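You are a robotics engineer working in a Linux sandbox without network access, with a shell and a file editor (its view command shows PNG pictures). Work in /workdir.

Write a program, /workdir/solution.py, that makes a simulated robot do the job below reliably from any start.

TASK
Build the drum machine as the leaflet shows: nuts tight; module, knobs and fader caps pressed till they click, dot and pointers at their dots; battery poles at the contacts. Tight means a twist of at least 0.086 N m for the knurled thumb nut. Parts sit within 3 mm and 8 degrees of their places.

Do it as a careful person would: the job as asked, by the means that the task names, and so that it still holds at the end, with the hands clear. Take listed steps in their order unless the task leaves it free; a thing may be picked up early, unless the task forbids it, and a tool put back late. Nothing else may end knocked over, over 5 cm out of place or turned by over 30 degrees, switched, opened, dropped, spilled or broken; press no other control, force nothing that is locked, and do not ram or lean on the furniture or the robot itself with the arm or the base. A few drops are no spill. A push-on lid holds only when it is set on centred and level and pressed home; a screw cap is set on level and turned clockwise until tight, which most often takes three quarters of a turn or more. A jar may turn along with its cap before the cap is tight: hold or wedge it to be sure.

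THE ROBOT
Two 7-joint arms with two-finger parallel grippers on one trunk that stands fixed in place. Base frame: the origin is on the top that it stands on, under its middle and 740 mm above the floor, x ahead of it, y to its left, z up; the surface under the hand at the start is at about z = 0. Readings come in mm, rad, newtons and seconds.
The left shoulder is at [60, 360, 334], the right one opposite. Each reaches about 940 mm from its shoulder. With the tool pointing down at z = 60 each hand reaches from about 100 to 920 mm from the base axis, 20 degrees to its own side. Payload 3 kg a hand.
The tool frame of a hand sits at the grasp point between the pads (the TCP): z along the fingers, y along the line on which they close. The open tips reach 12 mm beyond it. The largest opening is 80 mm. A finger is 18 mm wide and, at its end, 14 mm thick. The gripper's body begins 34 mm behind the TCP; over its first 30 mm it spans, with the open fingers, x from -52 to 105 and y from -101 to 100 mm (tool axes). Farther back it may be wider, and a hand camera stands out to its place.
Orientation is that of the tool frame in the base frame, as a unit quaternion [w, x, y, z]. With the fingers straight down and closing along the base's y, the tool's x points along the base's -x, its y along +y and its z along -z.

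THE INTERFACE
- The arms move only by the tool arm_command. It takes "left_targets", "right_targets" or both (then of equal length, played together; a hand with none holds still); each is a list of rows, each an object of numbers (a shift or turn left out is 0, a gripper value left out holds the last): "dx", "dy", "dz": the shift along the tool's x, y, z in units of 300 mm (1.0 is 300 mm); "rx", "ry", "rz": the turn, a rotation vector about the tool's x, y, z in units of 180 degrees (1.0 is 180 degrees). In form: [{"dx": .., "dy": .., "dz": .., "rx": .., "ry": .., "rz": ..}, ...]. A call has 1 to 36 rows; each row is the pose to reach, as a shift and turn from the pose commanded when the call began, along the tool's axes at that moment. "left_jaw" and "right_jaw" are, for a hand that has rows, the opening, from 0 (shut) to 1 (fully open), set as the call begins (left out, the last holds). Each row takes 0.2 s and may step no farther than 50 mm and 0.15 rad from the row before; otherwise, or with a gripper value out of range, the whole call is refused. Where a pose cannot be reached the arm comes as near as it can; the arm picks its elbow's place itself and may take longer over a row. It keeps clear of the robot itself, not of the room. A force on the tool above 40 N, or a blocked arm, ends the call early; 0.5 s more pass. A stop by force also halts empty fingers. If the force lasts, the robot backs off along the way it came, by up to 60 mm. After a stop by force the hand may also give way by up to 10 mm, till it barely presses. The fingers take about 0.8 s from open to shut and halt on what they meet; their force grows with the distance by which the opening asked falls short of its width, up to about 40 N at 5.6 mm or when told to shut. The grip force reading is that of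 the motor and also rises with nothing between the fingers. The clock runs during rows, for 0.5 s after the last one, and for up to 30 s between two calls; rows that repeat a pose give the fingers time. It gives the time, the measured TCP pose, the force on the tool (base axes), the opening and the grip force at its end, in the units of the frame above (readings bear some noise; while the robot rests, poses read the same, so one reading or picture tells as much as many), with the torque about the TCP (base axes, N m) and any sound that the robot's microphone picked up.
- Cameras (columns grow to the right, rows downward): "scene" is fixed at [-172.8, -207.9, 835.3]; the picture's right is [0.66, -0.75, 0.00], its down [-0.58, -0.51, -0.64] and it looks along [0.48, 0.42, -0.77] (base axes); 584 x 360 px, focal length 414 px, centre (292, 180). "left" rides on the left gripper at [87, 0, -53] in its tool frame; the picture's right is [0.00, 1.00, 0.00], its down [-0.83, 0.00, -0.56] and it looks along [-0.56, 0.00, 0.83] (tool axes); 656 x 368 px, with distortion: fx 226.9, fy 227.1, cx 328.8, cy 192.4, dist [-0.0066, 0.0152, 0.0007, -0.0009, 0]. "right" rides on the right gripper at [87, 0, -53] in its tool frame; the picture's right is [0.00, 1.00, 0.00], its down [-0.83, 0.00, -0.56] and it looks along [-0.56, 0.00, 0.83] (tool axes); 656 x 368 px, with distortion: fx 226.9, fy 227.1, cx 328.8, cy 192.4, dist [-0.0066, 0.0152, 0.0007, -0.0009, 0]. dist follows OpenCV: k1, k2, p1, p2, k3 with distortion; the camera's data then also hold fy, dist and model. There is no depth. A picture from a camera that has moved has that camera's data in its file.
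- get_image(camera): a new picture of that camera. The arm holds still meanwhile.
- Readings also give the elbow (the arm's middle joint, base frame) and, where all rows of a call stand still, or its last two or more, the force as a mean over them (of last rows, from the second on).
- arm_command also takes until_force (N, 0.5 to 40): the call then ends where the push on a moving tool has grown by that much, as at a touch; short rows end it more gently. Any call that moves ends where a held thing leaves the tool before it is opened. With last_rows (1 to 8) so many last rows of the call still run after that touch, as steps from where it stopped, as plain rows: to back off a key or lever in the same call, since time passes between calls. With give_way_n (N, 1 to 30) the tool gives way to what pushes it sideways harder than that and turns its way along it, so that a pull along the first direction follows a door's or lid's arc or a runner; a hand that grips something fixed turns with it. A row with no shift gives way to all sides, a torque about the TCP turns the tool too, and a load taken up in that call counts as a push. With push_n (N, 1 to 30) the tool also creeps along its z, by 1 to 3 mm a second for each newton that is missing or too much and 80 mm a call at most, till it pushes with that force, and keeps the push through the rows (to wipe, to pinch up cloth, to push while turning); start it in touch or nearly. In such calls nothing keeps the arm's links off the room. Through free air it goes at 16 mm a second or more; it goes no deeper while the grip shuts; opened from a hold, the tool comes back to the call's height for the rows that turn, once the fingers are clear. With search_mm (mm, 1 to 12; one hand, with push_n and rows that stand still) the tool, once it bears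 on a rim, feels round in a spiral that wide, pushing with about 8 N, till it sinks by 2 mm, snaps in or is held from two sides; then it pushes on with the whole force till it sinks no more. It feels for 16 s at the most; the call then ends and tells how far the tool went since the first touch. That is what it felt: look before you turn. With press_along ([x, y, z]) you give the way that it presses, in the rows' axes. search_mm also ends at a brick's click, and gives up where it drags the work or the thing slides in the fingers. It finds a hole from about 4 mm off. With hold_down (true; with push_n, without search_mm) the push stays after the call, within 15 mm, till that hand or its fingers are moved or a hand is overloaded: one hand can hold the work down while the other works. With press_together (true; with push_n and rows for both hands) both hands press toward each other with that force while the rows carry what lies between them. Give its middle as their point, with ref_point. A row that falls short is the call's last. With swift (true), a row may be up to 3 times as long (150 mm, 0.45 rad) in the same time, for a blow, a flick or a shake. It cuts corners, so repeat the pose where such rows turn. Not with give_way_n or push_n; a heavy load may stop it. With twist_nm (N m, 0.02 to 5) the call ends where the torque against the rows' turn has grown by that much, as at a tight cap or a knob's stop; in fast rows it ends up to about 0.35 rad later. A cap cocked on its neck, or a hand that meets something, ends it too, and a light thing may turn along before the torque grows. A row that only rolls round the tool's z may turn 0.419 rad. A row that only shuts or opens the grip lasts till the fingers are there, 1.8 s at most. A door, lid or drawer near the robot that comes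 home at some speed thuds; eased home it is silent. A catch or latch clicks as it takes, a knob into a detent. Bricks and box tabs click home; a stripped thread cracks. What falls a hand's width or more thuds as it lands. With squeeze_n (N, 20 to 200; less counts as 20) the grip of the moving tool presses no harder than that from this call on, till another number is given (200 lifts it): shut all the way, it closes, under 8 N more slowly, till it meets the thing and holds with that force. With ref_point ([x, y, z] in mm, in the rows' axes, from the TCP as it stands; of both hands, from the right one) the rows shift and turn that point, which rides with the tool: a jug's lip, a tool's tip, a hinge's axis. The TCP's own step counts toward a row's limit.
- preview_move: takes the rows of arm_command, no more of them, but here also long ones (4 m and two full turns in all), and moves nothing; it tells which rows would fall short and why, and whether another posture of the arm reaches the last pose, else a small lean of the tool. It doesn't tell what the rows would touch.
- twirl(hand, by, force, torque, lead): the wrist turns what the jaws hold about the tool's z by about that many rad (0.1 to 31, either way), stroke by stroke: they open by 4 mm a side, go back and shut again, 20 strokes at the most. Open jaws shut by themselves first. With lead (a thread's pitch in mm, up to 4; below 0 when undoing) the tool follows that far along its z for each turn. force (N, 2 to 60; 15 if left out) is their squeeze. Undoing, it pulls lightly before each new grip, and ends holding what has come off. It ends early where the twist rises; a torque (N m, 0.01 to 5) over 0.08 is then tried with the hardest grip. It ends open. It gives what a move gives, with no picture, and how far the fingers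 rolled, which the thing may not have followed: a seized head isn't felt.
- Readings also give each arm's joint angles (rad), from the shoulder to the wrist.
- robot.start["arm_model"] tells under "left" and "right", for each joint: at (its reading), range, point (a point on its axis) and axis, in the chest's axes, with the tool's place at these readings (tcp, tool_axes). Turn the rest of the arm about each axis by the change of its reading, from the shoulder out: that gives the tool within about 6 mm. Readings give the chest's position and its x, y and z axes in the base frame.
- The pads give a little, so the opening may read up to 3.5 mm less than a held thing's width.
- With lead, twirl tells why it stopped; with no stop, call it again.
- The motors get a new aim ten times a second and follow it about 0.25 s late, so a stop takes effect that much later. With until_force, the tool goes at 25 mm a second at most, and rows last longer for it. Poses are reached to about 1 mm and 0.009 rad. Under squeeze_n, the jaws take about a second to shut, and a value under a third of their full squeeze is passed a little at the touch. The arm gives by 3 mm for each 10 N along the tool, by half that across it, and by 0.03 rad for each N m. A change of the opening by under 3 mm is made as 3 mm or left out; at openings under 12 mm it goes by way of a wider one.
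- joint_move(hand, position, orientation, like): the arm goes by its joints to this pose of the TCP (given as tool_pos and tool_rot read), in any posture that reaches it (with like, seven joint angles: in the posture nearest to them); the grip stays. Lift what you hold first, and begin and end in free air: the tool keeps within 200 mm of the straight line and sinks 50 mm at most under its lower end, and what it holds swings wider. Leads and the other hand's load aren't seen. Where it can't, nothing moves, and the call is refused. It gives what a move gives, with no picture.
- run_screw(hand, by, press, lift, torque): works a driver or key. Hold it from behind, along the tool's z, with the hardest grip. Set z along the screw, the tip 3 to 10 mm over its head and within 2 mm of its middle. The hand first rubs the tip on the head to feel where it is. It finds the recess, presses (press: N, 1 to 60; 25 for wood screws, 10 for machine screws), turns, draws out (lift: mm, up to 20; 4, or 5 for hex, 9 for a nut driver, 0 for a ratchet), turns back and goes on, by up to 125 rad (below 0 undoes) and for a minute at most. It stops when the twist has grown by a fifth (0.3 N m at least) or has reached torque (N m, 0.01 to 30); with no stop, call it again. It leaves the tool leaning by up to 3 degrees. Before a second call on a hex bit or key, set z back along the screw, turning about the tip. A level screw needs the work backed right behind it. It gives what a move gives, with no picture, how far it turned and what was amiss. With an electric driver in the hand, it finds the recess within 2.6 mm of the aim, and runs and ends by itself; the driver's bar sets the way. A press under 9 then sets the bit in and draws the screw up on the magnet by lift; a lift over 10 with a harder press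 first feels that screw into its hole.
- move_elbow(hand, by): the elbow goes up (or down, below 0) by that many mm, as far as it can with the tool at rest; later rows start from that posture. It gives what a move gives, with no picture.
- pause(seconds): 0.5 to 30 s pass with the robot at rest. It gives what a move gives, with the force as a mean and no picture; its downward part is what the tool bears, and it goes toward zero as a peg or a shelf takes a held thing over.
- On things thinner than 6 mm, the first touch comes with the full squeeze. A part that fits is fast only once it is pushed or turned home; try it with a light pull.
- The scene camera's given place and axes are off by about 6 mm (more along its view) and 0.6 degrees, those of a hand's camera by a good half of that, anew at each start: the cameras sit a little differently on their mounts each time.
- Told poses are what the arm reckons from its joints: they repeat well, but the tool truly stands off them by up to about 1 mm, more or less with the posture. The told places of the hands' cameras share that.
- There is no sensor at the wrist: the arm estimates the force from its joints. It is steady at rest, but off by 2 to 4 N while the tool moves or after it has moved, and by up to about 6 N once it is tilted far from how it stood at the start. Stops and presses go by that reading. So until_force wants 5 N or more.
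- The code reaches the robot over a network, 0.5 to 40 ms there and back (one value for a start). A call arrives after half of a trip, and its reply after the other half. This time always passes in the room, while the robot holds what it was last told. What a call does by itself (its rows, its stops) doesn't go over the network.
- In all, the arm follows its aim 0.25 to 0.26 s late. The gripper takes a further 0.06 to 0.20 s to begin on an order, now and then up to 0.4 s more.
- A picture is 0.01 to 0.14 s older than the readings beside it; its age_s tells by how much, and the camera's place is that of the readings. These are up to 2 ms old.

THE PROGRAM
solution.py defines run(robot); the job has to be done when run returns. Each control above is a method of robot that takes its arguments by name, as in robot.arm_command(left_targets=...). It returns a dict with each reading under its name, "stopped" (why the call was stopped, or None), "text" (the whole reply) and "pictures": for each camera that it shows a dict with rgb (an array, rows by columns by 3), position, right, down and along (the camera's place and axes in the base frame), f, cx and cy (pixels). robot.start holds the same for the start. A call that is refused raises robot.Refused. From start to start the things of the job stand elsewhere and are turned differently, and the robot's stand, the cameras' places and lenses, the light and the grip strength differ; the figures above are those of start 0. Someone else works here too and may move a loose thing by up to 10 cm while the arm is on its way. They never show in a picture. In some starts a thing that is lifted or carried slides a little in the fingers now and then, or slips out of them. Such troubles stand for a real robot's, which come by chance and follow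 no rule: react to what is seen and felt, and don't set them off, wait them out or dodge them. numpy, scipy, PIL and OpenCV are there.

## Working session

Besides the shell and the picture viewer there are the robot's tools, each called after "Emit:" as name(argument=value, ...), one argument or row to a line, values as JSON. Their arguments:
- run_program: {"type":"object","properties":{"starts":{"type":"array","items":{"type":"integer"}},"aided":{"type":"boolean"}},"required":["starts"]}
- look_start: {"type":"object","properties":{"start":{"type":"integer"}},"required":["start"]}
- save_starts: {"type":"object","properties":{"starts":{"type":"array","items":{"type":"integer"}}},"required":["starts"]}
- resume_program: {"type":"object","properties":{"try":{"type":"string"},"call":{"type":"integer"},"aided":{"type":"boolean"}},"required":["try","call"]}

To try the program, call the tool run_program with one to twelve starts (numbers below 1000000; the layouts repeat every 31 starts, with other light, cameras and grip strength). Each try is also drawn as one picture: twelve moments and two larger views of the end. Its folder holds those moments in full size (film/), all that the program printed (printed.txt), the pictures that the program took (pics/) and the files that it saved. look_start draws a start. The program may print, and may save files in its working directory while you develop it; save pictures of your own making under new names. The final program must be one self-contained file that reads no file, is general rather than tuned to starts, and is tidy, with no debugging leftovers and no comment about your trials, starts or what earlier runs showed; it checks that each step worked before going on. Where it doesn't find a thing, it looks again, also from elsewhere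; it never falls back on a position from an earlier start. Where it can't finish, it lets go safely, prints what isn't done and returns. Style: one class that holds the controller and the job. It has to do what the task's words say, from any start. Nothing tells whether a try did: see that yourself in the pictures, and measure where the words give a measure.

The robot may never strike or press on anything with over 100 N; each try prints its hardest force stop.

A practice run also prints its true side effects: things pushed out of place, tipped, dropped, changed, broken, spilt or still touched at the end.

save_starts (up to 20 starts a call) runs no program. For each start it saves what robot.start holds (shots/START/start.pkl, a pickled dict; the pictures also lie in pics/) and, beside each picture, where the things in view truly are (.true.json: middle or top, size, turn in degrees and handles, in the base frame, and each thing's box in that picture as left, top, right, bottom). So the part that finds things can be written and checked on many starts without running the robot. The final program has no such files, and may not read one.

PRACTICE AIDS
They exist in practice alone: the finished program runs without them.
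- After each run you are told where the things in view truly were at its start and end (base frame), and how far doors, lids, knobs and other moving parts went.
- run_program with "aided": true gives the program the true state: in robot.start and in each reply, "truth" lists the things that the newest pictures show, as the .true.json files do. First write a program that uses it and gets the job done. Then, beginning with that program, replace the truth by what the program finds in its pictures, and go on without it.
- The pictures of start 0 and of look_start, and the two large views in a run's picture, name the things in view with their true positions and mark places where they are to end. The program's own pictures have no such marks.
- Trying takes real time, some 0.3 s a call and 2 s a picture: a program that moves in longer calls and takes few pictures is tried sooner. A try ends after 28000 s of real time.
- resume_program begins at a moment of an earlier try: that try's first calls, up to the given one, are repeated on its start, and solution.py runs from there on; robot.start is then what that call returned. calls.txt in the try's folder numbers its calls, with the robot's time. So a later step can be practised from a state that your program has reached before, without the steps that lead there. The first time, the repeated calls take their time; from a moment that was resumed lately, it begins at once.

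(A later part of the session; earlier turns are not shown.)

```bash
cd /workdir && cat src/30_motion.py src/35_travel.py
```

```text
    # ------------------------------------------------------------------ moves

    def _call(self, control, **arguments):
        try:
            self.state = getattr(self.robot, control)(**arguments)
        except self.robot.Refused as refusal:
            raise self.Trouble(f"{control} was refused: {refusal}") from refusal
        self.clicked |= any(sound in self.state["text"].partition("heard:")[2] for sound in ("snap", "click"))
        for hand, held in self.held.items():
            if held and (self.state[hand + "_width"] < held.width - 5 or "left the tool" in str(self.state["stopped"])):
                self.held[hand], self.lost = None, SimpleNamespace(thing=held.thing, hand=hand)
                self.shaken = True
                raise self.Trouble(f"the {held.thing.kind} slipped out of the fingers")
        return self.state

    def _play(self, hand, poses, opening=None, **options):
        """Takes a hand through poses in one call, and keeps track of the pose last commanded."""
        start = self.aim[hand]
        rows = []
        for pose in poses:
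            twist = self._between(start, pose).reshape(2, 3) @ start[:3, :3] / [[300.0], [180.0]]
            rows.append(dict(zip(("dx", "dy", "dz", "rx", "ry", "rz"), twist.ravel().tolist())))
        options[hand + "_targets"] = rows
        if opening is not None:
            options[hand + "_jaw"] = float(np.clip(opening / FULL_OPENING, 0, 1))
        reply = self._call("arm_command", **options)
        cut = reply["stopped"] or "push_n" in options or "out of reach" in reply["text"]
        self.aim[hand] = self._tool(hand) if cut else poses[-1]
        self.berth += 4 * ("would meet" in reply["text"])
        return reply

    def _line(self, hand, *corners, step=40.0, rest=1, **options):
        """Moves a hand straight from pose to pose, by so many mm a row, and rests at the last for some rows."""
        poses = []
        for start, end in zip((self.aim[hand], *corners), corners):
            twist = self._between(start, end)
            count = int(np.ceil(max(np.linalg.norm(twist[:3]) / step, np.linalg.norm(twist[3:]) / 7.5, 1)))
            poses += [self._twisted(start, twist * row / count) for row in range(1, count + 1)]
        return self._play(hand, poses + poses[-1:] * rest, **options)

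    def _align(self, hand, pose):
        """Brings a hand level with a pose more closely than one move does, by coming in anew where it is off."""
        for _ in range(8):
            miss = self._between(self._tool(hand), pose)[:2]
            off = np.abs(miss) > 0.25
            if not off.any():
                return
            aim = self._shifted(self.aim[hand], *(0.4 * miss * off))
            self._play(hand, [self._shifted(aim, *(-3.0 * np.sign(miss) * off)), aim, aim])

    def _jaws(self, hand, opening, **options):
        self._play(hand, [self.aim[hand]], opening, **options)
        return self.state[hand + "_width"]

    def _swing(self, hand, pose, joints):
        """Goes by the joints to a pose, in the posture given; tells whether the robot took that on."""
        x, y, z, w = Rotation.from_matrix(pose[:3, :3]).as_quat().tolist()
        try:
            reply = self._call("joint_move", hand=hand, position=pose[:3, 3].tolist(), orientation=[w, x, y, z],
                               like=(joints * self.arms[hand].signs).tolist())
        except self.Trouble:
            if self.lost:
                raise
            return False
        self.aim[hand] = self._tool(hand) if reply["stopped"] else pose
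        self._expect_at(hand, pose)
        return True

    # ------------------------------------------------------------------ postures and routes

    def _reach(self, hand, poses, opening=FULL_OPENING, load=None, ignore=(), other_joints=None, near=None):
        """The best posture in which a hand can go straight through some poses, or None.

        It is given for the last pose, with a cost for strain, tight room and the way from near.
        """
        if any(goal.hand == hand and (np.abs(self._between(goal.pose, poses[-1])) < [25] * 3 + [10] * 3).all()
               for goal in self.barred):
            return None
        joints = self._solve(hand, poses[0])
        joints = joints[(np.abs(joints[:, 2]) < 1.8) & (joints[:, 1] > -0.9)]
        if not len(joints):
            return None
        joints = joints[np.argsort(self._strain(hand, joints))]
        joints = np.vstack([joints[:2], joints[2::4]])[:60]
        cost = FLIP * (np.abs(joints[:, 4]) > 1.5)
        for index, pose in enumerate(poses):
            if index:
                options = self._solve(hand, pose)
                if not len(options):
                    return None
                apart = np.abs(joints[:, None] - options).sum(2)
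                joints, apart = options[apart.argmin(1)], apart.min(1)
                cost = np.where(apart < 1.3, cost + 6 * np.maximum(apart - 0.6, 0), np.inf)
            robot, room, heights = self._gaps(hand, joints, opening, load, ignore, other_joints)
            room = np.minimum(room, heights[:, :len(ARM_SPHERES)].min(1) - 2)
            cost += (self._strain(hand, joints) + 4 * np.maximum(1 - robot / (SWING_GAP + 20), 0) ** 2
                     + 3 * np.maximum(1 - room / 15, 0) ** 2 + 0.3 * np.maximum(ROBOT_GAP + 14 - robot, 0)) / len(poses)
            cost[(robot < self.berth) | (room < ROOM_GAP)] = np.inf
            if not np.isfinite(cost).any():
                return None
        if near is not None:
            cost += 0.08 * np.abs(joints - near).sum(1)
        best = cost.argmin()
        return SimpleNamespace(cost=cost[best], joints=joints[best], gap=robot[best], pose=poses[-1], hand=hand)

    @staticmethod
    def _cheapest(options):
        return min((option for option in options if option), key=lambda option: option.cost, default=None)

    def _carried(self, hand):
        """The hand's opening, and points in its frame that outline what it holds."""
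        held = self.held[hand]
        return self.state[hand + "_width"], held and self._outline(held.thing.kind, held.pose)

    def _outline(self, kind, pose):
        rings = [self._ring(length, width or length, x, y, z)
                 for length, width, foot, top, x, y, _ in SOLIDS[kind] for z in ((foot,) if kind == "plate" else (foot, top))]
        return self._apply(pose, np.vstack([self._along(ring, 25.0)[:, :3] for ring in rings] + rings))

    def _leg(self, hand, start, end):
        """The least gaps, to the robot and to the room, on the straight way between two postures."""
        ends = self._chain(hand, [start, end]).tool[:, :3, 3]
        count = int(max(np.abs(end - start).max() / 0.07, np.linalg.norm(ends[1] - ends[0]) / 14, 1)) + 2
        joints = np.linspace(start, end, count)
        gaps = self._gaps(hand, joints, *self._carried(hand))
        robot, room, heights = map(np.min, gaps)
        tools = self._chain(hand, joints).tool
        astray = np.linalg.norm(tools[:, :3, 3] - np.linspace(*ends, count), axis=1).max()
        tame = astray < 150 and tools[:, 2, 3].min() > ends[:, 2].min() - 30 and tools[:, 2, 2].max() < -0.6
        tame &= robot > SWING_GAP or abs(end[4] - start[4]) < 0.9
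        return SimpleNamespace(robot=robot, room=min(room, heights - 5), tame=tame, tools=tools, joints=joints, gaps=gaps[0])

    def _stopovers(self, hand, start, end, count):
        """Postures with the tool down, scattered along the way between two others."""
        random = np.random.default_rng(count)
        ends = self._chain(hand, [start, end]).tool[:, :2, 3]
        found = []
        for share in np.clip(random.uniform(-0.25, 1.25, count), 0, 1):
            scatter = random.uniform(0, count / 200)
            joints = start + share * (end - start)
            tool = self._chain(hand, joints).tool[0]
            place = tool[:2, 3] + random.uniform() * ([1 - share, share] @ ends - tool[:2, 3])
            x, y, yaw = [*place, self._yaw(tool)] + scatter * random.normal(0, [130, 130, 40])
            height = max(tool[2, 3], 2 * CARRY_HEIGHT * random.uniform(0.6, 1.0)) + 300 * random.uniform() ** 2
            found += self._nearest(hand, self._down(x, y, min(height, 600), yaw), joints + scatter * random.normal(0, 0.4, 7))
        return found

    def _nearest(self, hand, pose, joints):
        """The posture for a pose that is most like another, in a list that is empty if there is none."""
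        options = self._solve(hand, pose)
        return list(options[np.argsort(np.abs(options - joints).sum(1) + 0.3 * self._strain(hand, options))[:1]])

    def _exits(self, hand, joints):
        """Postures a little way off from one, and those by which a wrist that is turned over turns back."""
        tool = self._chain(hand, joints).tool[0]
        found = [near for x, y, z in product((-70, 0, 70), (-70, 0, 70), (0, 45))
                 for near in self._nearest(hand, self._shifted(tool, x, y, z), joints)]
        if abs(joints[4]) > 1.2:
            toward = np.arctan2(*(tool[:2, 3] - self.arms[hand].shoulder[:2])[::-1])
            middle = self.arms[hand].limits[6].mean()
            found += [(toward + turn, 0.1, 0.0, 2.5, np.sign(joints[4]) * 2.75 * share, 0.54 - 1.08 * share,
                       last + (middle - last) * (1 - share) / 2)
                      for turn in (-1.0, -0.5, 0.0, 0.5, 1.0) for share in (0.0, 0.5, 1.0) for last in (joints[6], middle)]
        return found

    def _roomy(self, hand, postures):
        """Those of some postures that have room about them."""
        postures = np.reshape(postures, (-1, 7))
        robot, room, _ = self._gaps(hand, postures, *self._carried(hand))
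        return postures[(robot > self.berth + 15) & (room > WAY_GAP)]

    def _route(self, hand, goal):
        """The quickest chain of postures to a goal whose legs are all clear, as those legs."""
        start = self._joints(hand)
        ends = [self._leg(hand, joints, joints) for joints in (start, goal)]
        nodes = np.array([start, goal])
        legs = {}
        for count, longest in ((0, np.inf), (50, np.inf), (200, 1.5), (300, 1.2)):
            if count:
                exits = self._exits(hand, start) + self._exits(hand, goal) if len(nodes) == 2 else []
                nodes = np.vstack([nodes, self._roomy(hand, exits + self._stopovers(hand, start, goal, count))])
            places = self._chain(hand, nodes).tool[:, :3, 3]
            spans = np.abs(nodes[:, None] - nodes).max(2)
            costs = 1.0 + spans + 0.002 * np.linalg.norm(places[:, None] - places, axis=2)
            costs[(spans > longest) | (np.abs(nodes[:, None, 4] - nodes[:, 4]) > (1.6 if count else 3.5))] = np.inf
            for _ in range(1 + count):
                before = shortest_path(costs, indices=0, return_predecessors=True)[1]
                if before[1] < 0:
                    break
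                chain = [1]
                while chain[0]:
                    chain.insert(0, before[chain[0]])
                pairs = list(zip(chain, chain[1:]))
                for pair in pairs:
                    leg = legs[pair] = legs.get(pair) or self._leg(hand, *nodes[list(pair)])
                    tight = [ends[node] for node in pair if node < 2]
                    if (not leg.tame or leg.room < min([WAY_GAP] + [end.room - 1.5 for end in tight])
                            or leg.robot < min([self.berth + 12] + [end.robot - 3 for end in tight])):
                        costs[pair] = np.inf
                if all(np.isfinite(costs[pair]) for pair in pairs):
                    return [legs[pair] for pair in pairs]
        raise self.Trouble(f"the {hand} hand has no clear way")

    def _travel(self, goal):
        """Takes a hand to a goal as _reach gives it. The plate may swing down in the fingers, so it goes higher."""
        hand = goal.hand
        stops = []
        if self.held[hand] and self.held[hand].thing.kind == "plate":
            stops = [near for joints in (self._joints(hand), goal.joints)
                     for near in self._nearest(hand, self._shifted(self._chain(hand, joints).tool[0], z=45), joints)
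                     if np.abs(near - joints).max() < 0.5 and len(self._roomy(hand, near))]
        with self._trying(hand, goal.pose):
            for stop in [*stops, goal.joints]:
                route = self._route(hand, stop)
                self.parked.discard(hand)
                if stop is goal.joints:
                    route[-1].tools[-1] = goal.pose
                for leg in route:
                    self._cover(hand, leg)

    @contextmanager
    def _trying(self, hand, pose):
        """Bars a hand from a pose if what it tries there does not work out."""
        try:
            yield
        except self.Trouble:
            self.barred += [] if self.lost else [SimpleNamespace(hand=hand, pose=pose)]
            raise

    def _cover(self, hand, leg):
        """Goes along a leg: by the joints where it is well clear of the robot, and by rows elsewhere."""
        reached = 0
        for least in (SWING_GAP, 2 * SWING_GAP):
            stretches = ndimage.find_objects(ndimage.label(leg.gaps > least)[0])
            clear, = max(stretches, key=lambda stretch: stretch[0].stop - stretch[0].start, default=[slice(0, 0)])
            if clear.stop - clear.start > min(len(leg.gaps) - 1, 5):
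                self._follow(hand, leg.tools[reached + 1:clear.start + 1])
                reached = clear.start
                if self._swing(hand, leg.tools[clear.stop - 1], leg.joints[clear.stop - 1]):
                    reached = clear.stop - 1
                    break
        self._follow(hand, leg.tools[reached + 1:])

    def _follow(self, hand, poses):
        """Goes by rows along a dense trail of poses."""
        rows = [self.aim[hand]]
        for pose, after in zip(poses, poses[1:]):
            step = self._between(rows[-1], after)
            if np.linalg.norm(step[:3]) > 40 or np.linalg.norm(step[3:]) > 8:
                rows.append(pose)
        rows += list(poses[-1:])
        rows = [self._twisted(start, self._between(start, end) * share) for start, end in zip(rows, rows[1:])
                for share in ((0.5, 1.0) if np.linalg.norm(self._between(start, end)[3:]) > 8 else (1.0,))]
        for first in range(0, len(rows), 18):
            self._play(hand, rows[first:first + 18])
            self._expect_at(hand, rows[first:first + 18][-1])

    def _expect_at(self, hand, pose):
        miss = self._between(self._tool(hand), pose)
        if self.state["stopped"] or np.linalg.norm(miss[:3]) > 6 or np.linalg.norm(miss[3:]) > 4:
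            raise self.Trouble(f"the {hand} hand did not arrive: {self.state['stopped'] or 'it fell short'}")

    def _rest_posture(self, hand, point):
        """A posture up and out of the way, with the shoulder's slim side turned to a point."""
        arm = self.arms[hand]
        toward = np.arctan2(*(point[:2] - arm.shoulder[:2])[::-1])
        turn = arm.side * np.clip(arm.side * toward, -1.7, 0.3)
        outward = arm.side * 0.95 - turn
        return np.array([turn, -0.12, outward, 1.1, 0.0, 2.04 + 0.12 * np.cos(outward), 0.0])

    def _park(self, hand, point):
        if hand in self.parked and np.linalg.norm(point[:2] - self.arms[hand].shoulder[:2]) > 480:
            return
        joints = self._rest_posture(hand, point)
        if np.abs(joints - self._joints(hand)).max() > 0.15:
            self._travel(SimpleNamespace(hand=hand, joints=joints, pose=self._chain(hand, joints).tool[0]))
        self.parked.add(hand)

    def _look(self, hand, x, y, height=SURVEY_HEIGHT):
        """A picture from about straight above a point, or None if the camera cannot get there."""
        poses = [self._down(0, 0, 0, yaw, pitch) for yaw in range(0, 360, 30) for pitch in (30, 10)]
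        poses = [self._shifted(pose, *([x, y, height] - pose[:3, :3] @ CAMERA)) for pose in poses]
        for pitched in (poses[::2], poses[1::2]):
            goal = self._cheapest(self._reach(hand, [pose], *self._carried(hand), near=self._joints(hand))
                                  for pose in pitched)
            if goal:
                self._travel(goal)
                return self._snap(hand)
        return None
```

```bash
cd /workdir && cat src/55_plan.py src/60_watch.py
```

```text
    # ------------------------------------------------------------------ plans

    def _grip(self, kind, yaw):
        """An upright tool pose on a part, in the part's frame."""
        return self._down(*(HANDLE if kind == "plate" else (0.0, 0.0)), HANDLING[kind].tips + TIP, yaw)

    @staticmethod
    def _span(kind, grip):
        """The width of a part between the fingers."""
        length, width = SOLIDS[kind][kind == "plate"][:2]
        length = BATTERY_LENGTH if kind == "battery" else length
        return np.abs(grip[:2, 1]) @ [length, width] if width else length

    def _dip(self, hand, pose, foot, opening, ignore, near=None):
        """The goal from which a hand goes straight down to a pose, where its part's foot is that high."""
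        for top in (CARRY_HEIGHT, LOW_CARRY_HEIGHT):
            poses = [self._raised(pose, share * (top - foot)) for share in (0.0, 0.5, 1.0)]
            goal = self._reach(hand, poses, opening, ignore=ignore, near=near,
                               other_joints=self._rest_posture(self._other(hand), pose[:3, 3]))
            if goal or np.linalg.norm(pose[:2, 3] - self.arms[hand].shoulder[:2]) > 300:
                return goal
        return None

    def _raised(self, pose, height):
        """A tool pose drawn up by some height, and back a little if the tool leans."""
        return self._shifted(pose, *(-height * pose[:2, 2]), height)

    def _pick(self, hand, part, grip, opening, ignore=()):
        """The goal from which a hand can take a part in some grip, or None."""
        foot = min(part.pose[2, 3], self._outline(part.kind, part.pose)[:, 2].min())
        pick = self._dip(hand, part.pose @ grip, foot, opening, [*self._under(part), *ignore], self._joints(hand))
        if pick:
            vars(pick).update(part=part, grip=grip, opening=opening)
        return pick

    def _bites(self, part):
        """Tool poses all round a part in which the fingers get a hold on it, squarely or not.

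        They come with their stance (yaw, lean, roll), the part's half width in them and a cost.
        """
        main = 2 if not SOLIDS[part.kind][0][1] else np.abs(part.pose[2, :3]).argmin()
        square = np.degrees(np.arctan2(*part.pose[1::-1, main]))
        table = np.array(list(product(square + np.arange(0, 360, 15), LEANS, (0, -10, 10, -20, 20),
                                      (0, -6, 6, -12, 12, -18, 18), (3, 0, -2.5, -5))))
        stances, along, depth = table[:, :3], table[:, 3:4], table[:, 4:]
        poses = np.tile(np.eye(4), (len(table), 1, 1))
        poses[:, :3, :3] = Rotation.from_euler("ZYX", stances, degrees=True).as_matrix() @ POINTING_DOWN[:3, :3]
        poses[:, :3, 3] = self._middle(part) + along * poses[:, :3, 0] + (depth - TIP) * poses[:, :3, 2]
        skin = np.vstack([self._along(self._ring(length, width, x, y, z), 2.5)[:, :3]
                          for length, width, foot, top, x, y, _ in SOLIDS[part.kind][part.kind == "plate":]
                          for z in np.linspace(foot, top, 2 + int((top - foot) / 3))])
        x, y, z = np.moveaxis(np.float32(self._apply(part.pose, skin) - poses[:, None, :3, 3]) @ np.float32(poses[:, :3, :3]), 2, 0)
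        between, gripped = (np.abs(x) < 10) & (z < TIP + 1), (np.abs(x) < 7.5) & (z < TIP - 2)
        halves = np.array([(side * y * between).max(1) for side in (-1, 1)])
        touching = np.min([(gripped & (side * y > half[:, None] - 1)).sum(1) for side, half in zip((-1, 1), halves)], 0)
        costs = 8 / np.sqrt(touching + 0.1) + np.ptp(halves, axis=0) / 2 + np.abs(table[:, 1:4]) @ [1 / 20, 1 / 6, 1 / 10]
        good = (touching >= 2) & (halves.min(0) > 4.5)
        return poses[good], stances[good], halves.max(0)[good], costs[good]

    def _pinches(self, part):
        """The best hold on a part in each stance that leaves the hand room.

        If these are few, the hand may come down beside the part, and sweep it in as it shuts.
        """
        centred, stances, halves, costs = self._bites(part)
        pinches = {}
        for room, aside in ((GRIP_ROOM, 0), (3.5, 0), (17, 12), (17, -12), (29, 24), (29, -24)):
            if aside and len(pinches) > 40:
                break
            poses = centred.copy()
            poses[:, :2, 3] += aside * poses[:, :2, 1]
            gaps = self._pinch_gaps(part, poses, halves, room)
            for index in np.flatnonzero((gaps > 0) & (halves + room <= FULL_OPENING / 2)):
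                stance = tuple(stances[index])
                pinch = SimpleNamespace(grip=np.linalg.inv(part.pose) @ poses[index], lean=stance[1],
                                        opening=2 * (halves[index] + room),
                                        cost=costs[index] + np.sqrt(abs(room - GRIP_ROOM)) + max(4 - gaps[index] / 3, 0))
                pinches[stance] = self._cheapest([pinch, pinches.get(stance)])
        return list(pinches.values())

    def _pinch_gaps(self, part, poses, halves, room):
        """For tool poses on a part of some half widths, by how much the open hand has more room than it needs."""
        def placed(points, spreads=np.zeros(1)):
            spread = points[:, :3] + spreads[:, None, None] * np.sign(points[:, 1:2]) * [0, 1, 0]
            return poses[:, None, :3, 3] + spread @ np.swapaxes(poses[:, :3, :3], 1, 2)

        body = ARM_SPHERES[ARM_SPHERES[:, 0] == 6, 1:]
        fingers = np.vstack([FINGER_SPHERES, FINGER_SPHERES * [1, -1, 1, 1]])
        middles = np.concatenate([placed(body), placed(fingers, halves + room)], 1)
        radii = np.r_[body[:, 3], fingers[:, 3]]
        bases = np.vstack([self._base_spheres(hand) for hand in HANDS])
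        gaps = np.minimum.reduce([self._room_gap(middles, radii, self._under(part)) - ROOM_GAP,
                                  self._gap(middles, radii, bases) - self.berth,
                                  (middles[..., 2] - radii)[:, :len(body)].min(1) - 2 - ROOM_GAP])
        swept = placed(self._finger_points(room), halves)
        free = (gaps > 0) & (swept[..., 2].min(1) > 1.5)
        things = [other for other in self.loose if self._apart(other, part) < 80 and (other is not part or part.kind == "plate")]
        things += [self._thing("works", None, self.case.pose), *self._fitted()] * self._aloft(part)
        for thing in things:
            free[free] = self._distance(thing, swept[free]).min(1, initial=np.inf) > 1.2
        return gaps * free

    @staticmethod
    def _finger_points(room):
        """Points, in the frame of a shut tool, that fill the fingers and the room that they take to open a little."""
        return np.array([(x, side * y, z) for z, half, thick in ((TIP, 9, FINGER), (-5, 9, 15), (-22, 11, 27))
                         for x in np.linspace(-half, half, 4) for side in (-1, 1) for y in np.linspace(1.5, room + thick, 6)])

    def _reachable(self, part, pinches, count):
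        """Picks for the cheapest of some pinches that an arm can reach, till there are so many."""
        picks = []
        for pinch in sorted(pinches, key=lambda pinch: pinch.cost):
            for pick in filter(None, (self._pick(hand, part, pinch.grip, pinch.opening) for hand in HANDS)):
                pick.pinch, pick.cost = pinch, pick.cost + pinch.cost
                picks.append(pick)
            if sum(pick.cost < FLIP + pinch.cost for pick in picks) >= count:
                break
        return sorted(picks, key=lambda pick: pick.cost)[:count]

    def _crowded(self, step, grip):
        """Whether a finger in some grip would come down on a pad that sits beside a step's seat."""
        return step.kind == "pad" and abs(grip[0, 1]) > 0.5 and any(
            other.seat[1:] == step.seat[1:] and abs(other.seat[0] - step.seat[0]) < 50 for other in self.done)

    def _seatings(self, hand, step):
        """The ways in which a hand can bring a part to a step's seat: the one that it holds, or any."""
        way, held = HANDLING[step.kind], self.held[hand]
        if held:
            grips = [self._pose(yaw=turn) @ np.linalg.inv(held.pose) for turn in range(0, 360, way.turn)]
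        else:
            grips = [self._grip(step.kind, yaw) for yaw in way.grips]
        seatings = []
        for grip in grips:
            seating = self._dip(hand, self._seat(step) @ grip, step.seat[2], self._span(step.kind, grip) + way.free,
                                [self.case], self._joints(hand) if held else None)
            if seating and step.kind == "nut":
                back, on = self._stroke(hand, seating.joints, self._rest_posture(self._other(hand), seating.pose[:3, 3]))
                seating.cost += 400 / (back + on) - on / 400 if back + on >= 60 and on >= 30 else np.inf
            if seating and np.isfinite(seating.cost):
                vars(seating).update(grip=grip, yaw=round(self._yaw(grip)), cost=seating.cost + 6 * self._crowded(step, grip))
                seatings.append(seating)
        return seatings

    def _stroke(self, hand, joints, other_joints=None):
        """By how many degrees a hand in some posture can roll anticlockwise and clockwise."""
        rolls = np.arange(-260, 261, 5)
        sweep = joints + np.outer(np.radians(rolls), np.eye(7)[6])
        robot, room, _ = self._gaps(hand, sweep, 30.0, ignore=[self.case], other_joints=other_joints)
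        limits = self.arms[hand].limits[6]
        clear = (robot > self.berth + 4) & (room > 8) & (np.abs(sweep[:, 6] - limits.mean()) < np.ptp(limits) / 2 - 0.55)
        stretches = ndimage.label(clear | (rolls == 0))[0]
        window = rolls[stretches == stretches[rolls == 0]]
        return -window[0], window[-1]

    def _plan(self, parts, step, seatings, ignore=()):
        """The cheapest way to take one of some parts straight to a step's seat, or None."""
        way = HANDLING[step.kind]
        plans = []
        for hand, part, yaw in product(HANDS, parts, way.grips):
            fitting = [seating for seating in seatings[hand] if (seating.yaw - yaw) % way.turn == 0]
            grip = self._grip(step.kind, yaw)
            pick = fitting and self._pick(hand, part, grip, self._span(step.kind, grip) + 2 * GRIP_ROOM, ignore)
            plans += [SimpleNamespace(pick=pick, seating=seating, spot=None,
                                      cost=pick.cost + seating.cost + 0.3 * np.abs(pick.joints - seating.joints).sum()
                                      + (hand in self.parked) - part.measured) for seating in fitting if pick]
        return self._cheapest(plans)

    def _spots(self, part, yaw, hands):
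        """Free places on the table for a part, the handiest first for some hands."""
        places = np.array(list(product(range(140, 560, 20), range(-600, 701, 20), [0.0])))
        outline = self._outline(part.kind, self._pose(yaw=yaw)) * [1, 1, 0]
        points = places[:, None] + np.vstack([outline, outline / 2, outline[:1] * 0]) + [0, 0, 3]
        radii = np.zeros(points.shape[1])
        bases = np.vstack([self._base_spheres(hand) for hand in HANDS])
        room = np.minimum(self._room_gap(points, radii, [part]), self._gap(points, radii, bases))
        cost = np.linalg.norm(places - part.pose[:3, 3], axis=1) - (6 if part.astray else 3) * np.minimum(room, 60 + 70 * part.astray)
        for hand in HANDS:
            reach = np.linalg.norm(places[:, :2] - self.arms[hand].shoulder[:2], axis=1)
            cost += 3 * np.maximum(320 - reach, (reach - 730) * (hand in hands)).clip(0)
        cost += 3 * np.maximum(220 - np.linalg.norm(places, axis=1), 0)
        cost[room < (8 if part.kind == "plate" else 28)] = np.inf
        return [self._pose(*places[index], yaw) for index in np.argsort(cost)[:30:5] if np.isfinite(cost[index])]

    def _relay_plan(self, parts, step, seatings):
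        """A way to set one of some parts down where it can be taken straight to a step's seat, or None."""
        picks = [pick for part in parts for pick in self._reachable(part, self._pinches(part), 6)]
        finisher = self._cheapest(seatings["left"] + seatings["right"]).hand
        for pick, turn in product(sorted(picks, key=lambda pick: pick.cost)[:6], (0, 30, -30, 90, -90, 180)):
            relays = []
            for spot in self._spots(pick.part, self._yaw(pick.part.pose) + turn, (pick.hand, finisher)):
                drop = self._dip(pick.hand, spot @ pick.grip, 0.0, pick.opening, [pick.part], pick.joints)
                plan = drop and self._plan([self._thing(*self._sort(step), spot)], step, seatings, [pick.part])
                if plan:
                    relays.append(SimpleNamespace(pick=pick, spot=spot, cost=pick.cost + drop.cost + plan.cost
                                                  + 0.3 * np.abs(drop.joints - pick.joints).sum()))
            if relays:
                return self._cheapest(relays)
        return None

    # ------------------------------------------------------------------ keeping track

    def _of_sort(self, sort, things):
        return [thing for thing in things if self._sort(thing) == sort]

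    def _missing(self, sort):
        """How many parts of a sort are not accounted for."""
        known = [part for part in self.loose if not part.doubts] + [held.thing for held in self.held.values() if held]
        return STOCK.get(sort, 1) - len(self._of_sort(sort, known + self.done))

    def _update(self, view):
        """Brings the small parts' places up to date with a picture: someone may have moved one."""
        def pixel(part):
            return self._project(view, part.pose[:3, 3] + [0, 0, 8])

        def plain(part):
            steep = np.linalg.norm(view.centre - part.pose[:3, 3]) < 2 * view.centre[2]
            return part.kind != "plate" and not part.astray and steep and not self._lookup(view.fingers, pixel(part), True)

        seen = list(filter(plain, self._parts_in([view])))
        for part in list(filter(plain, self.loose)):
            same = [other for other in self._of_sort(self._sort(part), seen) if self._apart(other, part) < 16]
            if same and self._apart(same[0], part) > 6:
                part.pose, part.measured = self._alike(part.kind, same[0].pose, part.pose), False
            elif not same and self._lookup(view.table, pixel(part), False):
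                self._forget(part)
        for part in seen:
            sort = self._sort(part)
            wanted = len(self._of_sort(sort, self.done)) < STOCK[sort] and self._missing(sort) >= 0
            new = all(self._distance(other, part.pose[:3, 3]) > 6 for other in self.loose)
            if wanted and new and part.score > 0.6 and self._mapped(part) < 40:
                self.loose.append(part)
                self._unmap([part])

    def _forget(self, part):
        self.loose = [other for other in self.loose if other is not part]

    def _alike(self, kind, pose, like):
        """Of the poses that are all one for a kind of part, the one turned most like another."""
        turn = SYMMETRY[kind] or 1e-3
        return pose @ self._pose(yaw=turn * np.round((self._yaw(like) - self._yaw(pose)) / turn))

    def _locate(self, view, kind, pose, ways, turn=0):
        """Fits a part to a picture: shifted along some ways by some steps, and turned within a range.

        The plate is large enough to be fitted in all six freedoms. The battery's band is as dark as
        a shadow, so it is told by its colour.
        """
        shots = self._part_shots(view, kind)
        if kind == "plate":
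            return self._fit(shots, pose, np.eye(6), (9, 6, 3, 2), stiffness=0.5)
        hints = []
        if kind == "battery":
            unbanded = self._coloured(self._tint(view), "orange") | view.table
            hints = [(view, cv2.blur(unbanded.astype(np.float32), (3, 3)), *shots[1][2:])]
        turn *= kind != "nut"
        pose = self._hunt(shots + hints, pose, ways, np.arange(-turn / 2, turn / 2 + 1, 4))
        freedoms = [(*way, 0, 0, 0) for way, _ in ways] + [(0, 0, 0, *30 * pose[:3, 2])] * bool(turn)
        fit = self._fit(shots, pose, freedoms, (2, 1.5), stiffness=0.3)
        if hints:
            fit.share = min(fit.share + 0.25, 1 - self._covers(view, unbanded, fit.pose, *MARKS[kind].shape))
        elif kind in MARKS:
            fine = self._fit(shots[1:], fit.pose, freedoms, (1.5, 1.5), stiffness=3.0)
            fit.pose, fit.share = fine.pose, min(fit.share + 0.2, fine.share)
        return fit

    def _covers(self, view, mask, pose, length, width, x, y, z):
        """The share of a level face of a part that a mask covers."""
        points = self._along(self._ring(0.65 * length, 0.65 * width, x, y, z), 1.0)[:, :3]
        return self._lookup(mask, self._project(view, self._apply(pose, points)), False).mean()

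    def _measure(self, view, part):
        """Finds just how a part stands on the table, and tells whether it does so the right way up."""
        ways = [(way, np.arange(-13, 14)) for way in np.eye(3)[:2]]
        plate = part.kind == "plate"
        fit = self._locate(view, part.kind, part.pose if plate else self._standing(part), ways, HANDLING[part.kind].turn)
        part.astray = fit.share < (SURE if plate else UPRIGHT)
        if not part.astray:
            part.pose, part.measured, part.doubts = fit.pose, True, 0
        elif plate:
            self._forget(part)
        return not part.astray

    def _on_seat(self, view, step):
        """The pose of a step's part if a picture shows it on its seat or a little above it, else None."""
        ways = [(np.eye(3)[2], np.arange(-2, 7, 0.5)), (view.tool[:3, 1], np.arange(-2, 2.5, 0.5))]
        fit = self._locate(view, step.kind, self._seat(step), ways, 360 if step.kind == "knob" else 24)
        length, width, _, top, x, y, _ = SOLIDS[step.kind][0]
        coloured = self._covers(view, self._coloured(self._tint(view), step.colour), fit.pose, length, width, x, y, top)
        return fit.pose if fit.share > SURE and (step.kind == "plate" or coloured > 0.55) else None

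    def _track_case(self, view, hide=()):
        """Finds just how the case stands, for the hand that took a picture over it; tells whether it is there.

        A little height and tilt are let in as well: they take up the arm's own errors in this posture.
        """
        shots = self._case_shots(view, hide)
        level = self._pose(*self.case.pose[:2, 3], 0.0, self._yaw(self.case.pose))
        fit = self._fit(shots, level, ON_TABLE, (7, 4, 2, 2))
        if fit.share < SURE:
            self._find_case(view.camera)
            return False
        self.case.pose = self._fit(shots[:1], fit.pose, np.diag([1, 1, 0.75, 0.2, 0.2, 1]), (2, 2), stiffness=2.0).pose
        return True

    def _find_case(self, hand):
        """Looks for the case from high above, near its last place."""
        x, y = self.case.pose[:2, 3]
        for dx, dy in ((0, 0), (80, -80), (80, 80)):
            view = self._look(hand, x + dx, y + dy)
            case = view and self._find_large("case", [view])
            if case:
                self.case.pose = case.pose
                return
        raise self.Trouble("the case is not to be seen")

    def _search(self, sort, first=()):
        """Looks for a missing part of some sort: from some spots first, then all over the table."""
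        hands = sorted(HANDS, key=self.parked.__contains__)
        examined = []
        for hand, *spot in [*first, *((hand, *spot) for hand in hands for spot in SURVEY_SPOTS[hand])]:
            with suppress(self.Trouble):
                self._take_over(hand, np.array(spot))
                view = self._look(hand, *spot)
                if view:
                    self._seek(view, sort, examined)
            if self._missing(sort) <= 0:
                return

    def _seek(self, view, sort, examined):
        """Adds the parts of a sort that a picture shows; those that are in doubt are examined, once."""
        if sort[0] == "plate":
            self.loose += filter(None, [self._find_plate(view) or self._find_large("plate", [view])])
            return
        self._update(view)
        for part in self._suspects(view, sort):
            if self._missing(sort) > 0 and all(self._apart(part, other) > 25 for other in examined):
                examined.append(part)
                if self._examine(part):
                    self.loose.append(part)
```

```bash
cd /workdir && cat src/65_handle.py src/70_job.py
```

```text
    # ------------------------------------------------------------------ handling

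    def _close_by(self, hand, pose):
        """Whether a hand is about straight over a pose."""
        change = self._between(self.aim[hand], self._raised(pose, self.aim[hand][2, 3] - pose[2, 3]))
        return np.linalg.norm(change[:3]) < 20 and np.linalg.norm(change[3:]) < 12

    def _hover(self, pick):
        """Brings a hand over a part and measures it; tells whether it can be taken as planned."""
        part = pick.part
        view = self._view_from(pick)
        self._update(view)
        if not any(part is other for other in self.loose):
            return False
        if not self._measure(view, part):
            self.barred.append(pick)
            return False
        return self._close_by(pick.hand, part.pose @ pick.grip) and bool(self._pick(pick.hand, part, pick.grip, pick.opening))

    def _grasp(self, pick):
        """Shuts a hand on the part under it, and finds how that sits in the fingers."""
        hand, part = pick.hand, pick.part
        grip = part.pose @ pick.grip
        sight = part.pose[:3, 3] - self._apply(self.aim[hand], CAMERA)
        self._line(hand, self._raised(grip, self.aim[hand][2, 3] - grip[2, 3] - 8), grip,
                   opening=pick.opening, until_force=12)
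        part.measured = False
        self._expect_at(hand, grip)
        width = self._jaws(hand, 0, squeeze_n=200)
        if not 7 < width < pick.opening - 2.5:
            raise self.Trouble(f"the fingers did not shut on the {part.kind}")
        if not part.astray:
            part.pose = self._centred(self._snap(hand), part.kind, part.pose, sight)
        self._forget(part)
        self.held[hand] = SimpleNamespace(thing=part, pose=np.linalg.inv(self._tool(hand)) @ part.pose, width=width, tries=0)

    def _centred(self, view, kind, pose, sight):
        """The pose of a part that the fingers have shut on, given the line of sight on which it was seen before."""
        across = view.tool[:3, 1]
        middle = self._apply(pose, (*HANDLE, 0) if kind == "plate" else (0, 0, 0))
        pose = self._shifted(pose, *(across * (across @ (view.tool[:3, 3] - middle))))
        ways = [(sight / np.linalg.norm(sight), np.arange(-2.5, 3, 0.5)), (across, (-0.5, 0, 0.5))]
        fit = self._locate(view, kind, pose, ways, 64 * (kind == "knob"))
        return fit.pose if fit.share > SURE else pose

    def _pick_up(self, pick):
        hand = pick.hand
        with self._trying(hand, pick.pose):
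            self._grasp(pick)
        self._line(hand, self._raised(self.aim[hand], pick.pose[2, 3] - self.aim[hand][2, 3]), rest=0)

    def _check_hold(self, view):
        """Follows a part that has slid down or turned in the fingers."""
        held = self.held[view.camera]
        kind = held.thing.kind
        ways = [(np.eye(3)[2], np.arange(-9, 2.5, 0.5)), (view.tool[:3, 1], (-0.5, 0, 0.5))]
        fits = [self._locate(view, kind, view.tool @ self._pose(pitch=swing) @ held.pose, ways, 120 * (kind == "knob"))
                for swing in (range(-30, 31, 10) if kind == "plate" else [0])]
        fit = max(fits, key=lambda fit: fit.matched)
        if fit.share > SURE:
            held.pose = np.linalg.inv(view.tool) @ fit.pose

    def _let_go(self, hand, free):
        """Opens the fingers by so much and draws them straight up."""
        self.held[hand] = None
        self._jaws(hand, self.state[hand + "_width"] + free)
        self._draw_up(hand)

    def _draw_up(self, hand):
        self.aim[hand] = self._tool(hand)
        height = CARRY_HEIGHT + 22 - self.aim[hand][2, 3]
        if height > 5:
            self._line(hand, self._raised(self.aim[hand], max(height, 30)), rest=2)
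            self.aim[hand] = self._tool(hand)

    def _set_down(self, hand, spots):
        """Sets what a hand holds on the table, in the handiest of some poses."""
        held = self.held[hand]
        poses = [spot @ np.linalg.inv(held.pose) for spot in spots]
        goals = [(self._dip(hand, pose, 0.0, held.width + 10, (), self._joints(hand)), pose) for pose in poses]
        for goal, pose in sorted((pair for pair in goals if pair[0]), key=lambda pair: pair[0].cost):
            self._update(self._view_from(goal))
            if self._dip(hand, pose, 0.0, held.width + 10, ()):
                self._line(hand, self._raised(pose, 10), until_force=12, rest=0)
                self._expect_at(hand, self._raised(pose, 10))
                self._line(hand, self._raised(pose, -1), step=2.5, until_force=8)
                held.thing.pose = self._tool(hand) @ held.pose
                held.thing.pose, held.thing.astray = self._standing(held.thing), False
                self.loose.append(held.thing)
                return self._let_go(hand, 8.0)
        raise self.Trouble(f"there is no room to set the {held.thing.kind} down")

    def _put_aside(self, hand, lean=0.0):
        """Sets what a hand holds down at a free place: upright, or if it has fallen, with the tool at some lean."""
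        held = self.held[hand]
        spots = []
        for yaw in range(0, 360, 45):
            pose = self._down(0, 0, 0, yaw, lean) if held.thing.astray else self._pose(yaw=yaw) @ np.linalg.inv(held.pose)
            lying = pose @ held.pose
            lowest = min(self._apply(lying, self._corners(*SOLIDS[held.thing.kind]))[:, 2].min(),
                         self._apply(pose, self._finger_points(held.width / 2))[:, 2].min() - 2.5) if held.thing.astray else 0.0
            spots += [self._shifted(lying, *(spot[:2, 3] - lying[:2, 3]), -lowest)
                      for spot in self._spots(held.thing, self._yaw(lying), [hand])]
        self._set_down(hand, spots)

    def _in_case(self, hand):
        """The pose of what a hand holds, in the case's frame."""
        return np.linalg.inv(self.case.pose) @ self._tool(hand) @ self.held[hand].pose

    def _insert(self, hand, step, grip):
        """Lowers the part in a hand onto its seat, feeling for the way in if it bears on a rim."""
        def sunk():
            return self.clicked and way.push or self._in_case(hand)[2, 3] < rest + 1.8

        way = HANDLING[step.kind]
        rest = way.rest + 4.0 * self._crowded(step, grip)
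        pose = self._seat(step) @ grip
        over = self._shifted(pose, z=way.entry + 4 - step.seat[2])
        with self._trying(hand, self.aim[hand]):
            self._line(hand, self._shifted(pose, z=self.aim[hand][2, 3] - pose[2, 3] - 2), over, until_force=12)
            self._expect_at(hand, over)
        if step.kind != "pad":
            self._align(hand, over)
        self.clicked, self.run = False, 0.0
        self._line(hand, self._shifted(self.aim[hand], z=rest - 0.7 - way.entry - 4), step=2.5, until_force=9)
        if not sunk() and step.kind not in ("pad", "plate"):
            self._play(hand, [self.aim[hand]] * 3, push_n=8, search_mm=3)
        if not sunk():
            raise self.Trouble(f"the {step.kind} does not go into its seat")

    def _point(self, hand):
        """Turns the knob in a hand on its shaft till it points at its dot."""
        for _ in range(3):
            self._check_hold(self._snap(hand))
            askew = self._yaw(self._in_case(hand))
            if abs(askew) < 3:
                return
            knob = self.aim[hand] @ self.held[hand].pose
            self._line(hand, knob @ self._pose(yaw=-askew) @ np.linalg.inv(self.held[hand].pose), rest=2)
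        raise self.Trouble("the knob does not turn to its dot")

    def _press(self, hand, step):
        """Presses the part in a hand till it clicks."""
        for more in (0, 3, 6):
            if not self.clicked:
                self._play(hand, [self.aim[hand]] * 10, push_n=HANDLING[step.kind].push + more)
        if not self.clicked:
            self._misgive(f"the {step.kind} does not click")

    def _roll(self, hand, place, yaw, turn, opening=None, wait=0, **options):
        """Rolls a hand at a place by a turn that ends at a yaw, after some rows' wait for the jaws."""
        count = int(abs(turn) / 23.5) + 1
        rows = [self._down(*place, yaw + turn * (row / count - 1)) for row in range(1, count + 1)]
        self._play(hand, [self.aim[hand]] * wait + rows, opening, **options)
        self._expect_at(hand, rows[-1])

    def _screw(self, hand, step):
        """Runs the nut in a hand down its stud in strokes of the wrist, and tightens it."""
        back, on = self._stroke(hand, self._joints(hand))
        if back + on < 45:
            raise self.Trouble("the wrist has no room to turn the nut")
        end = self._yaw(self.aim[hand]) - on
        nut = self._tool(hand) @ self.held[hand].pose
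        axis = (*nut[:2, 3], self._seat(step)[2, 3] + HANDLING["nut"].tips + TIP + 2)
        opening = SOLIDS["nut"][0][0] + HANDLING["nut"].free
        self.held[hand] = None
        self._jaws(hand, opening)
        self._line(hand, self._down(*axis, end + on), rest=0)
        turn = on
        while self.run < FREE_RUN:
            self._roll(hand, axis, end, -turn, 0, 2, squeeze_n=20)
            if self.state[hand + "_width"] < 10:
                raise self.Trouble("the nut is not on its stud")
            self.run += turn
            turn = np.clip(FREE_RUN - self.run, 30, back + on) if self.run < FREE_RUN else min(back + on, 150)
            self._roll(hand, axis, end + turn, turn, opening, 1)
        for _ in range(int(1500 / turn)):
            self._call("twirl", hand=hand, by=np.radians(turn), torque=NUT_TORQUE, lead=PITCH)
            self.aim[hand] = self._tool(hand)
            if "torque asked" in self.state["text"]:
                return
            self._line(hand, self._down(*axis, end + turn), opening=opening, rest=0)
        raise self.Trouble("the nut does not get tight")

    # ------------------------------------------------------------------ the job

    def _fetch(self, step):
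        """Takes up a part for a step, in a grip that can bring it to its seat; gives the hand."""
        sort = self._sort(step)
        for _ in range(16):
            if all(part.doubts for part in self._of_sort(sort, self.loose)):
                self._search(sort)
            parts = self._of_sort(sort, self.loose)
            if not parts:
                raise self.Trouble(f"no {step.colour} {step.kind} is to be seen")
            parts = [part for part in parts if part.doubts == min(other.doubts for other in parts)]
            strays = [part for part in parts if part.astray or self._aloft(part)]
            if strays:
                self._right(strays[0])
                continue
            seatings = {hand: self._seatings(hand, step) for hand in HANDS}
            plan = self._plan(parts, step, seatings)
            if any(seatings.values()) and (not plan or plan.cost > FLIP):
                plan = self._cheapest([plan, self._relay_plan(parts, step, seatings)])
            if not plan:
                self._look_closer(parts)
                raise self.Trouble(f"neither hand can bring the {step.kind} to its seat")
            hand = plan.pick.hand
            if step.kind == "plate" and plan.spot is None and self.gauged != hand:
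                if self._gauge(plan.seating, step):
                    self._review(hand)
                    self.gauged = hand
            elif self._hover(plan.pick):
                self._pick_up(plan.pick)
                if plan.spot is None:
                    return hand
                self._set_down(hand, [plan.spot])
        raise self.Trouble(f"the {step.kind} is not where it is seen")

    def _gauge(self, seating, step):
        """Measures the case with an empty hand from over a seat; gives the picture if the hand is still over it."""
        view = self._view_from(seating)
        return self._track_case(view) and self._close_by(seating.hand, self._seat(step) @ seating.grip) and view

    def _review(self, hand):
        """After a fall, makes sure that the parts which lie loose in the case are still in their seats."""
        steps = [step for step in self.done if self.shaken and not HANDLING[step.kind].push]
        for view in self._circle([hand], self.case.pose, 3) if steps else []:
            steps = [step for step in steps if not self._sits(view, step)]
        self.shaken = False
        self.done = [step for step in self.done if step not in steps]
        if steps:
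            raise self.Trouble(f"the {steps[0].kind} has been knocked out of its seat")

    def _deliver(self, hand, step):
        """Brings the part in a hand over its seat; gives the tool's pose on the part as it is to sit.

        The plate hides the case from the camera, so for it the case has to be gauged beforehand.
        """
        held = self.held[hand]
        held.tries += 1
        for _ in range(4):
            ready = held.tries <= 2 and (self.gauged == hand if step.kind == "plate" else not held.thing.astray)
            seating = ready and self._cheapest(self._seatings(hand, step))
            if not seating:
                self._put_aside(hand)
                raise self.Trouble(f"the {step.kind} has to be taken anew")
            turn = seating.grip @ held.pose
            view = self._view_from(seating)
            self._check_hold(view)
            grip = turn @ np.linalg.inv(held.pose)
            if step.kind == "plate" or self._track_case(view, self._hulls(step.kind, view.tool @ held.pose)):
                if self._close_by(hand, self._seat(step) @ grip):
                    return grip
        raise self.Trouble(f"the {step.kind} does not come over its seat")

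    def _regrip(self, step):
        """Takes hold again of a part that was left on its seat; gives the hand."""
        seating = self._cheapest(seating for hand in HANDS for seating in self._seatings(hand, step))
        view = seating and self._gauge(seating, step)
        if not view:
            self._relent()
            raise self.Trouble(f"no hand comes over the {step.kind}")
        pose = self._on_seat(view, step)
        if pose is None:
            self.placed = None
            raise self.Trouble(f"the {step.kind} has left its seat")
        vars(seating).update(part=self._thing(*self._sort(step), pose),
                             opening=self._span(step.kind, seating.grip) + HANDLING[step.kind].free)
        self._grasp(seating)
        return seating.hand

    def _relent(self):
        """Lets the hands come closer to things, and in the end try again what has failed."""
        self.leeway = min(self.leeway + 2, 6)
        self.berth -= 4
        if self.berth < ROBOT_GAP - 8:
            self.berth, self.barred = ROBOT_GAP, []

    def _misgive(self, reason):
        """Has a part's last work done again; if that changes nothing, says so and leaves it be."""
        self.misgivings += 1
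        if self.misgivings <= 2:
            raise self.Trouble(reason)
        print(f"Not sure: {reason}.")

    def _sits(self, view, step):
        pose = self._on_seat(view, step)
        miss = np.full(6, np.inf) if pose is None else self._between(self._seat(step), pose)
        return np.linalg.norm(miss[:3]) < 4 and abs(miss[5]) < 8

    def _verify(self, hand, step):
        """Checks in a picture that a step's part sits as it should."""
        view = self._snap(hand)
        if not ((step.kind == "plate" or self._track_case(view)) and self._sits(view, step)):
            self._misgive(f"the {step.kind} does not sit right")

    def _arrange(self):
        """Puts those pads first that a hand can hardly set in without a finger on the next seat in the row."""
        def rank(step):
            costs = [seating.cost for hand in HANDS if step.kind == "pad" for seating in self._seatings(hand, step)
                     if abs(seating.grip[0, 1]) < 0.5]
            return list(HANDLING).index(step.kind), -max(min(costs, default=np.inf), FLIP / 2)

        self.steps.sort(key=rank)

    def _undone(self):
        return [step for step in self.steps if step not in self.done]

    def _attempt(self):
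        """Does what is left of the next step."""
        step = self._undone()[0]
        way = HANDLING[step.kind]
        hand = next((hand for hand in HANDS if self.held[hand]), None)
        if self.placed:
            hand = self._regrip(step)
            if not way.push and step.kind != "nut":
                self.placed = None
                self._draw_up(hand)
        if not self.placed:
            hand = hand or self._fetch(step)
            self._insert(hand, step, self._deliver(hand, step))
            self.placed = step
        if step.kind == "knob" and not self.clicked:
            self._point(hand)
        if way.push:
            self._press(hand, step)
        if step.kind == "nut":
            self._screw(hand, step)
        self._let_go(hand, way.free)
        self._verify(hand, step)
        self.done.append(step)

    def _recover(self):
        """Gets the hands up and free after some trouble, and looks for what has slipped out of them."""
        self.gauged = None
        for hand in HANDS:
            if self._tool(hand)[2, 3] < CARRY_HEIGHT and (self.placed or not self.held[hand]):
                self.aim[hand] = self._tool(hand)
                self._let_go(hand, 5.0)
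            self._draw_up(hand)
        lost, self.lost = self.lost, None
        if lost and not self.placed:
            self._search(self._sort(lost.thing), [(lost.hand, *self._tool(lost.hand)[:2, 3], 300.0)])

    def _complete(self, action):
        """Tries something till it works, and recovers in between."""
        for attempt in range(ATTEMPTS):
            try:
                if attempt:
                    self._recover()
                return action()
            except self.Trouble:
                if attempt == ATTEMPTS - 1:
                    raise

    def _withdraw(self):
        """Sets down what is still held and takes the hands up and away."""
        for hand in HANDS:
            if self.held[hand] and self.placed:
                self._let_go(hand, 5.0)
            self._draw_up(hand)
            if self.held[hand]:
                self._put_aside(hand)
            if self.case:
                self._park(hand, self.case.pose[:3, 3])

    def build(self):
        """Does the whole job, or as much of it as it can."""
        try:
            self._complete(self._survey)
            self._arrange()
            while self._undone():
                self._complete(self._attempt)
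                self.barred, self.leeway, self.berth = [], 0.0, ROBOT_GAP
                self.placed, self.misgivings = None, 0
        except self.Trouble as trouble:
            print(f"Stopped: {trouble}.")
            print("Not done:", ", ".join(f"{step.colour} {step.kind}" for step in self._undone()))
        try:
            self._withdraw()
        except self.Trouble as trouble:
            print(f"The hands could not be taken away: {trouble}.")
```

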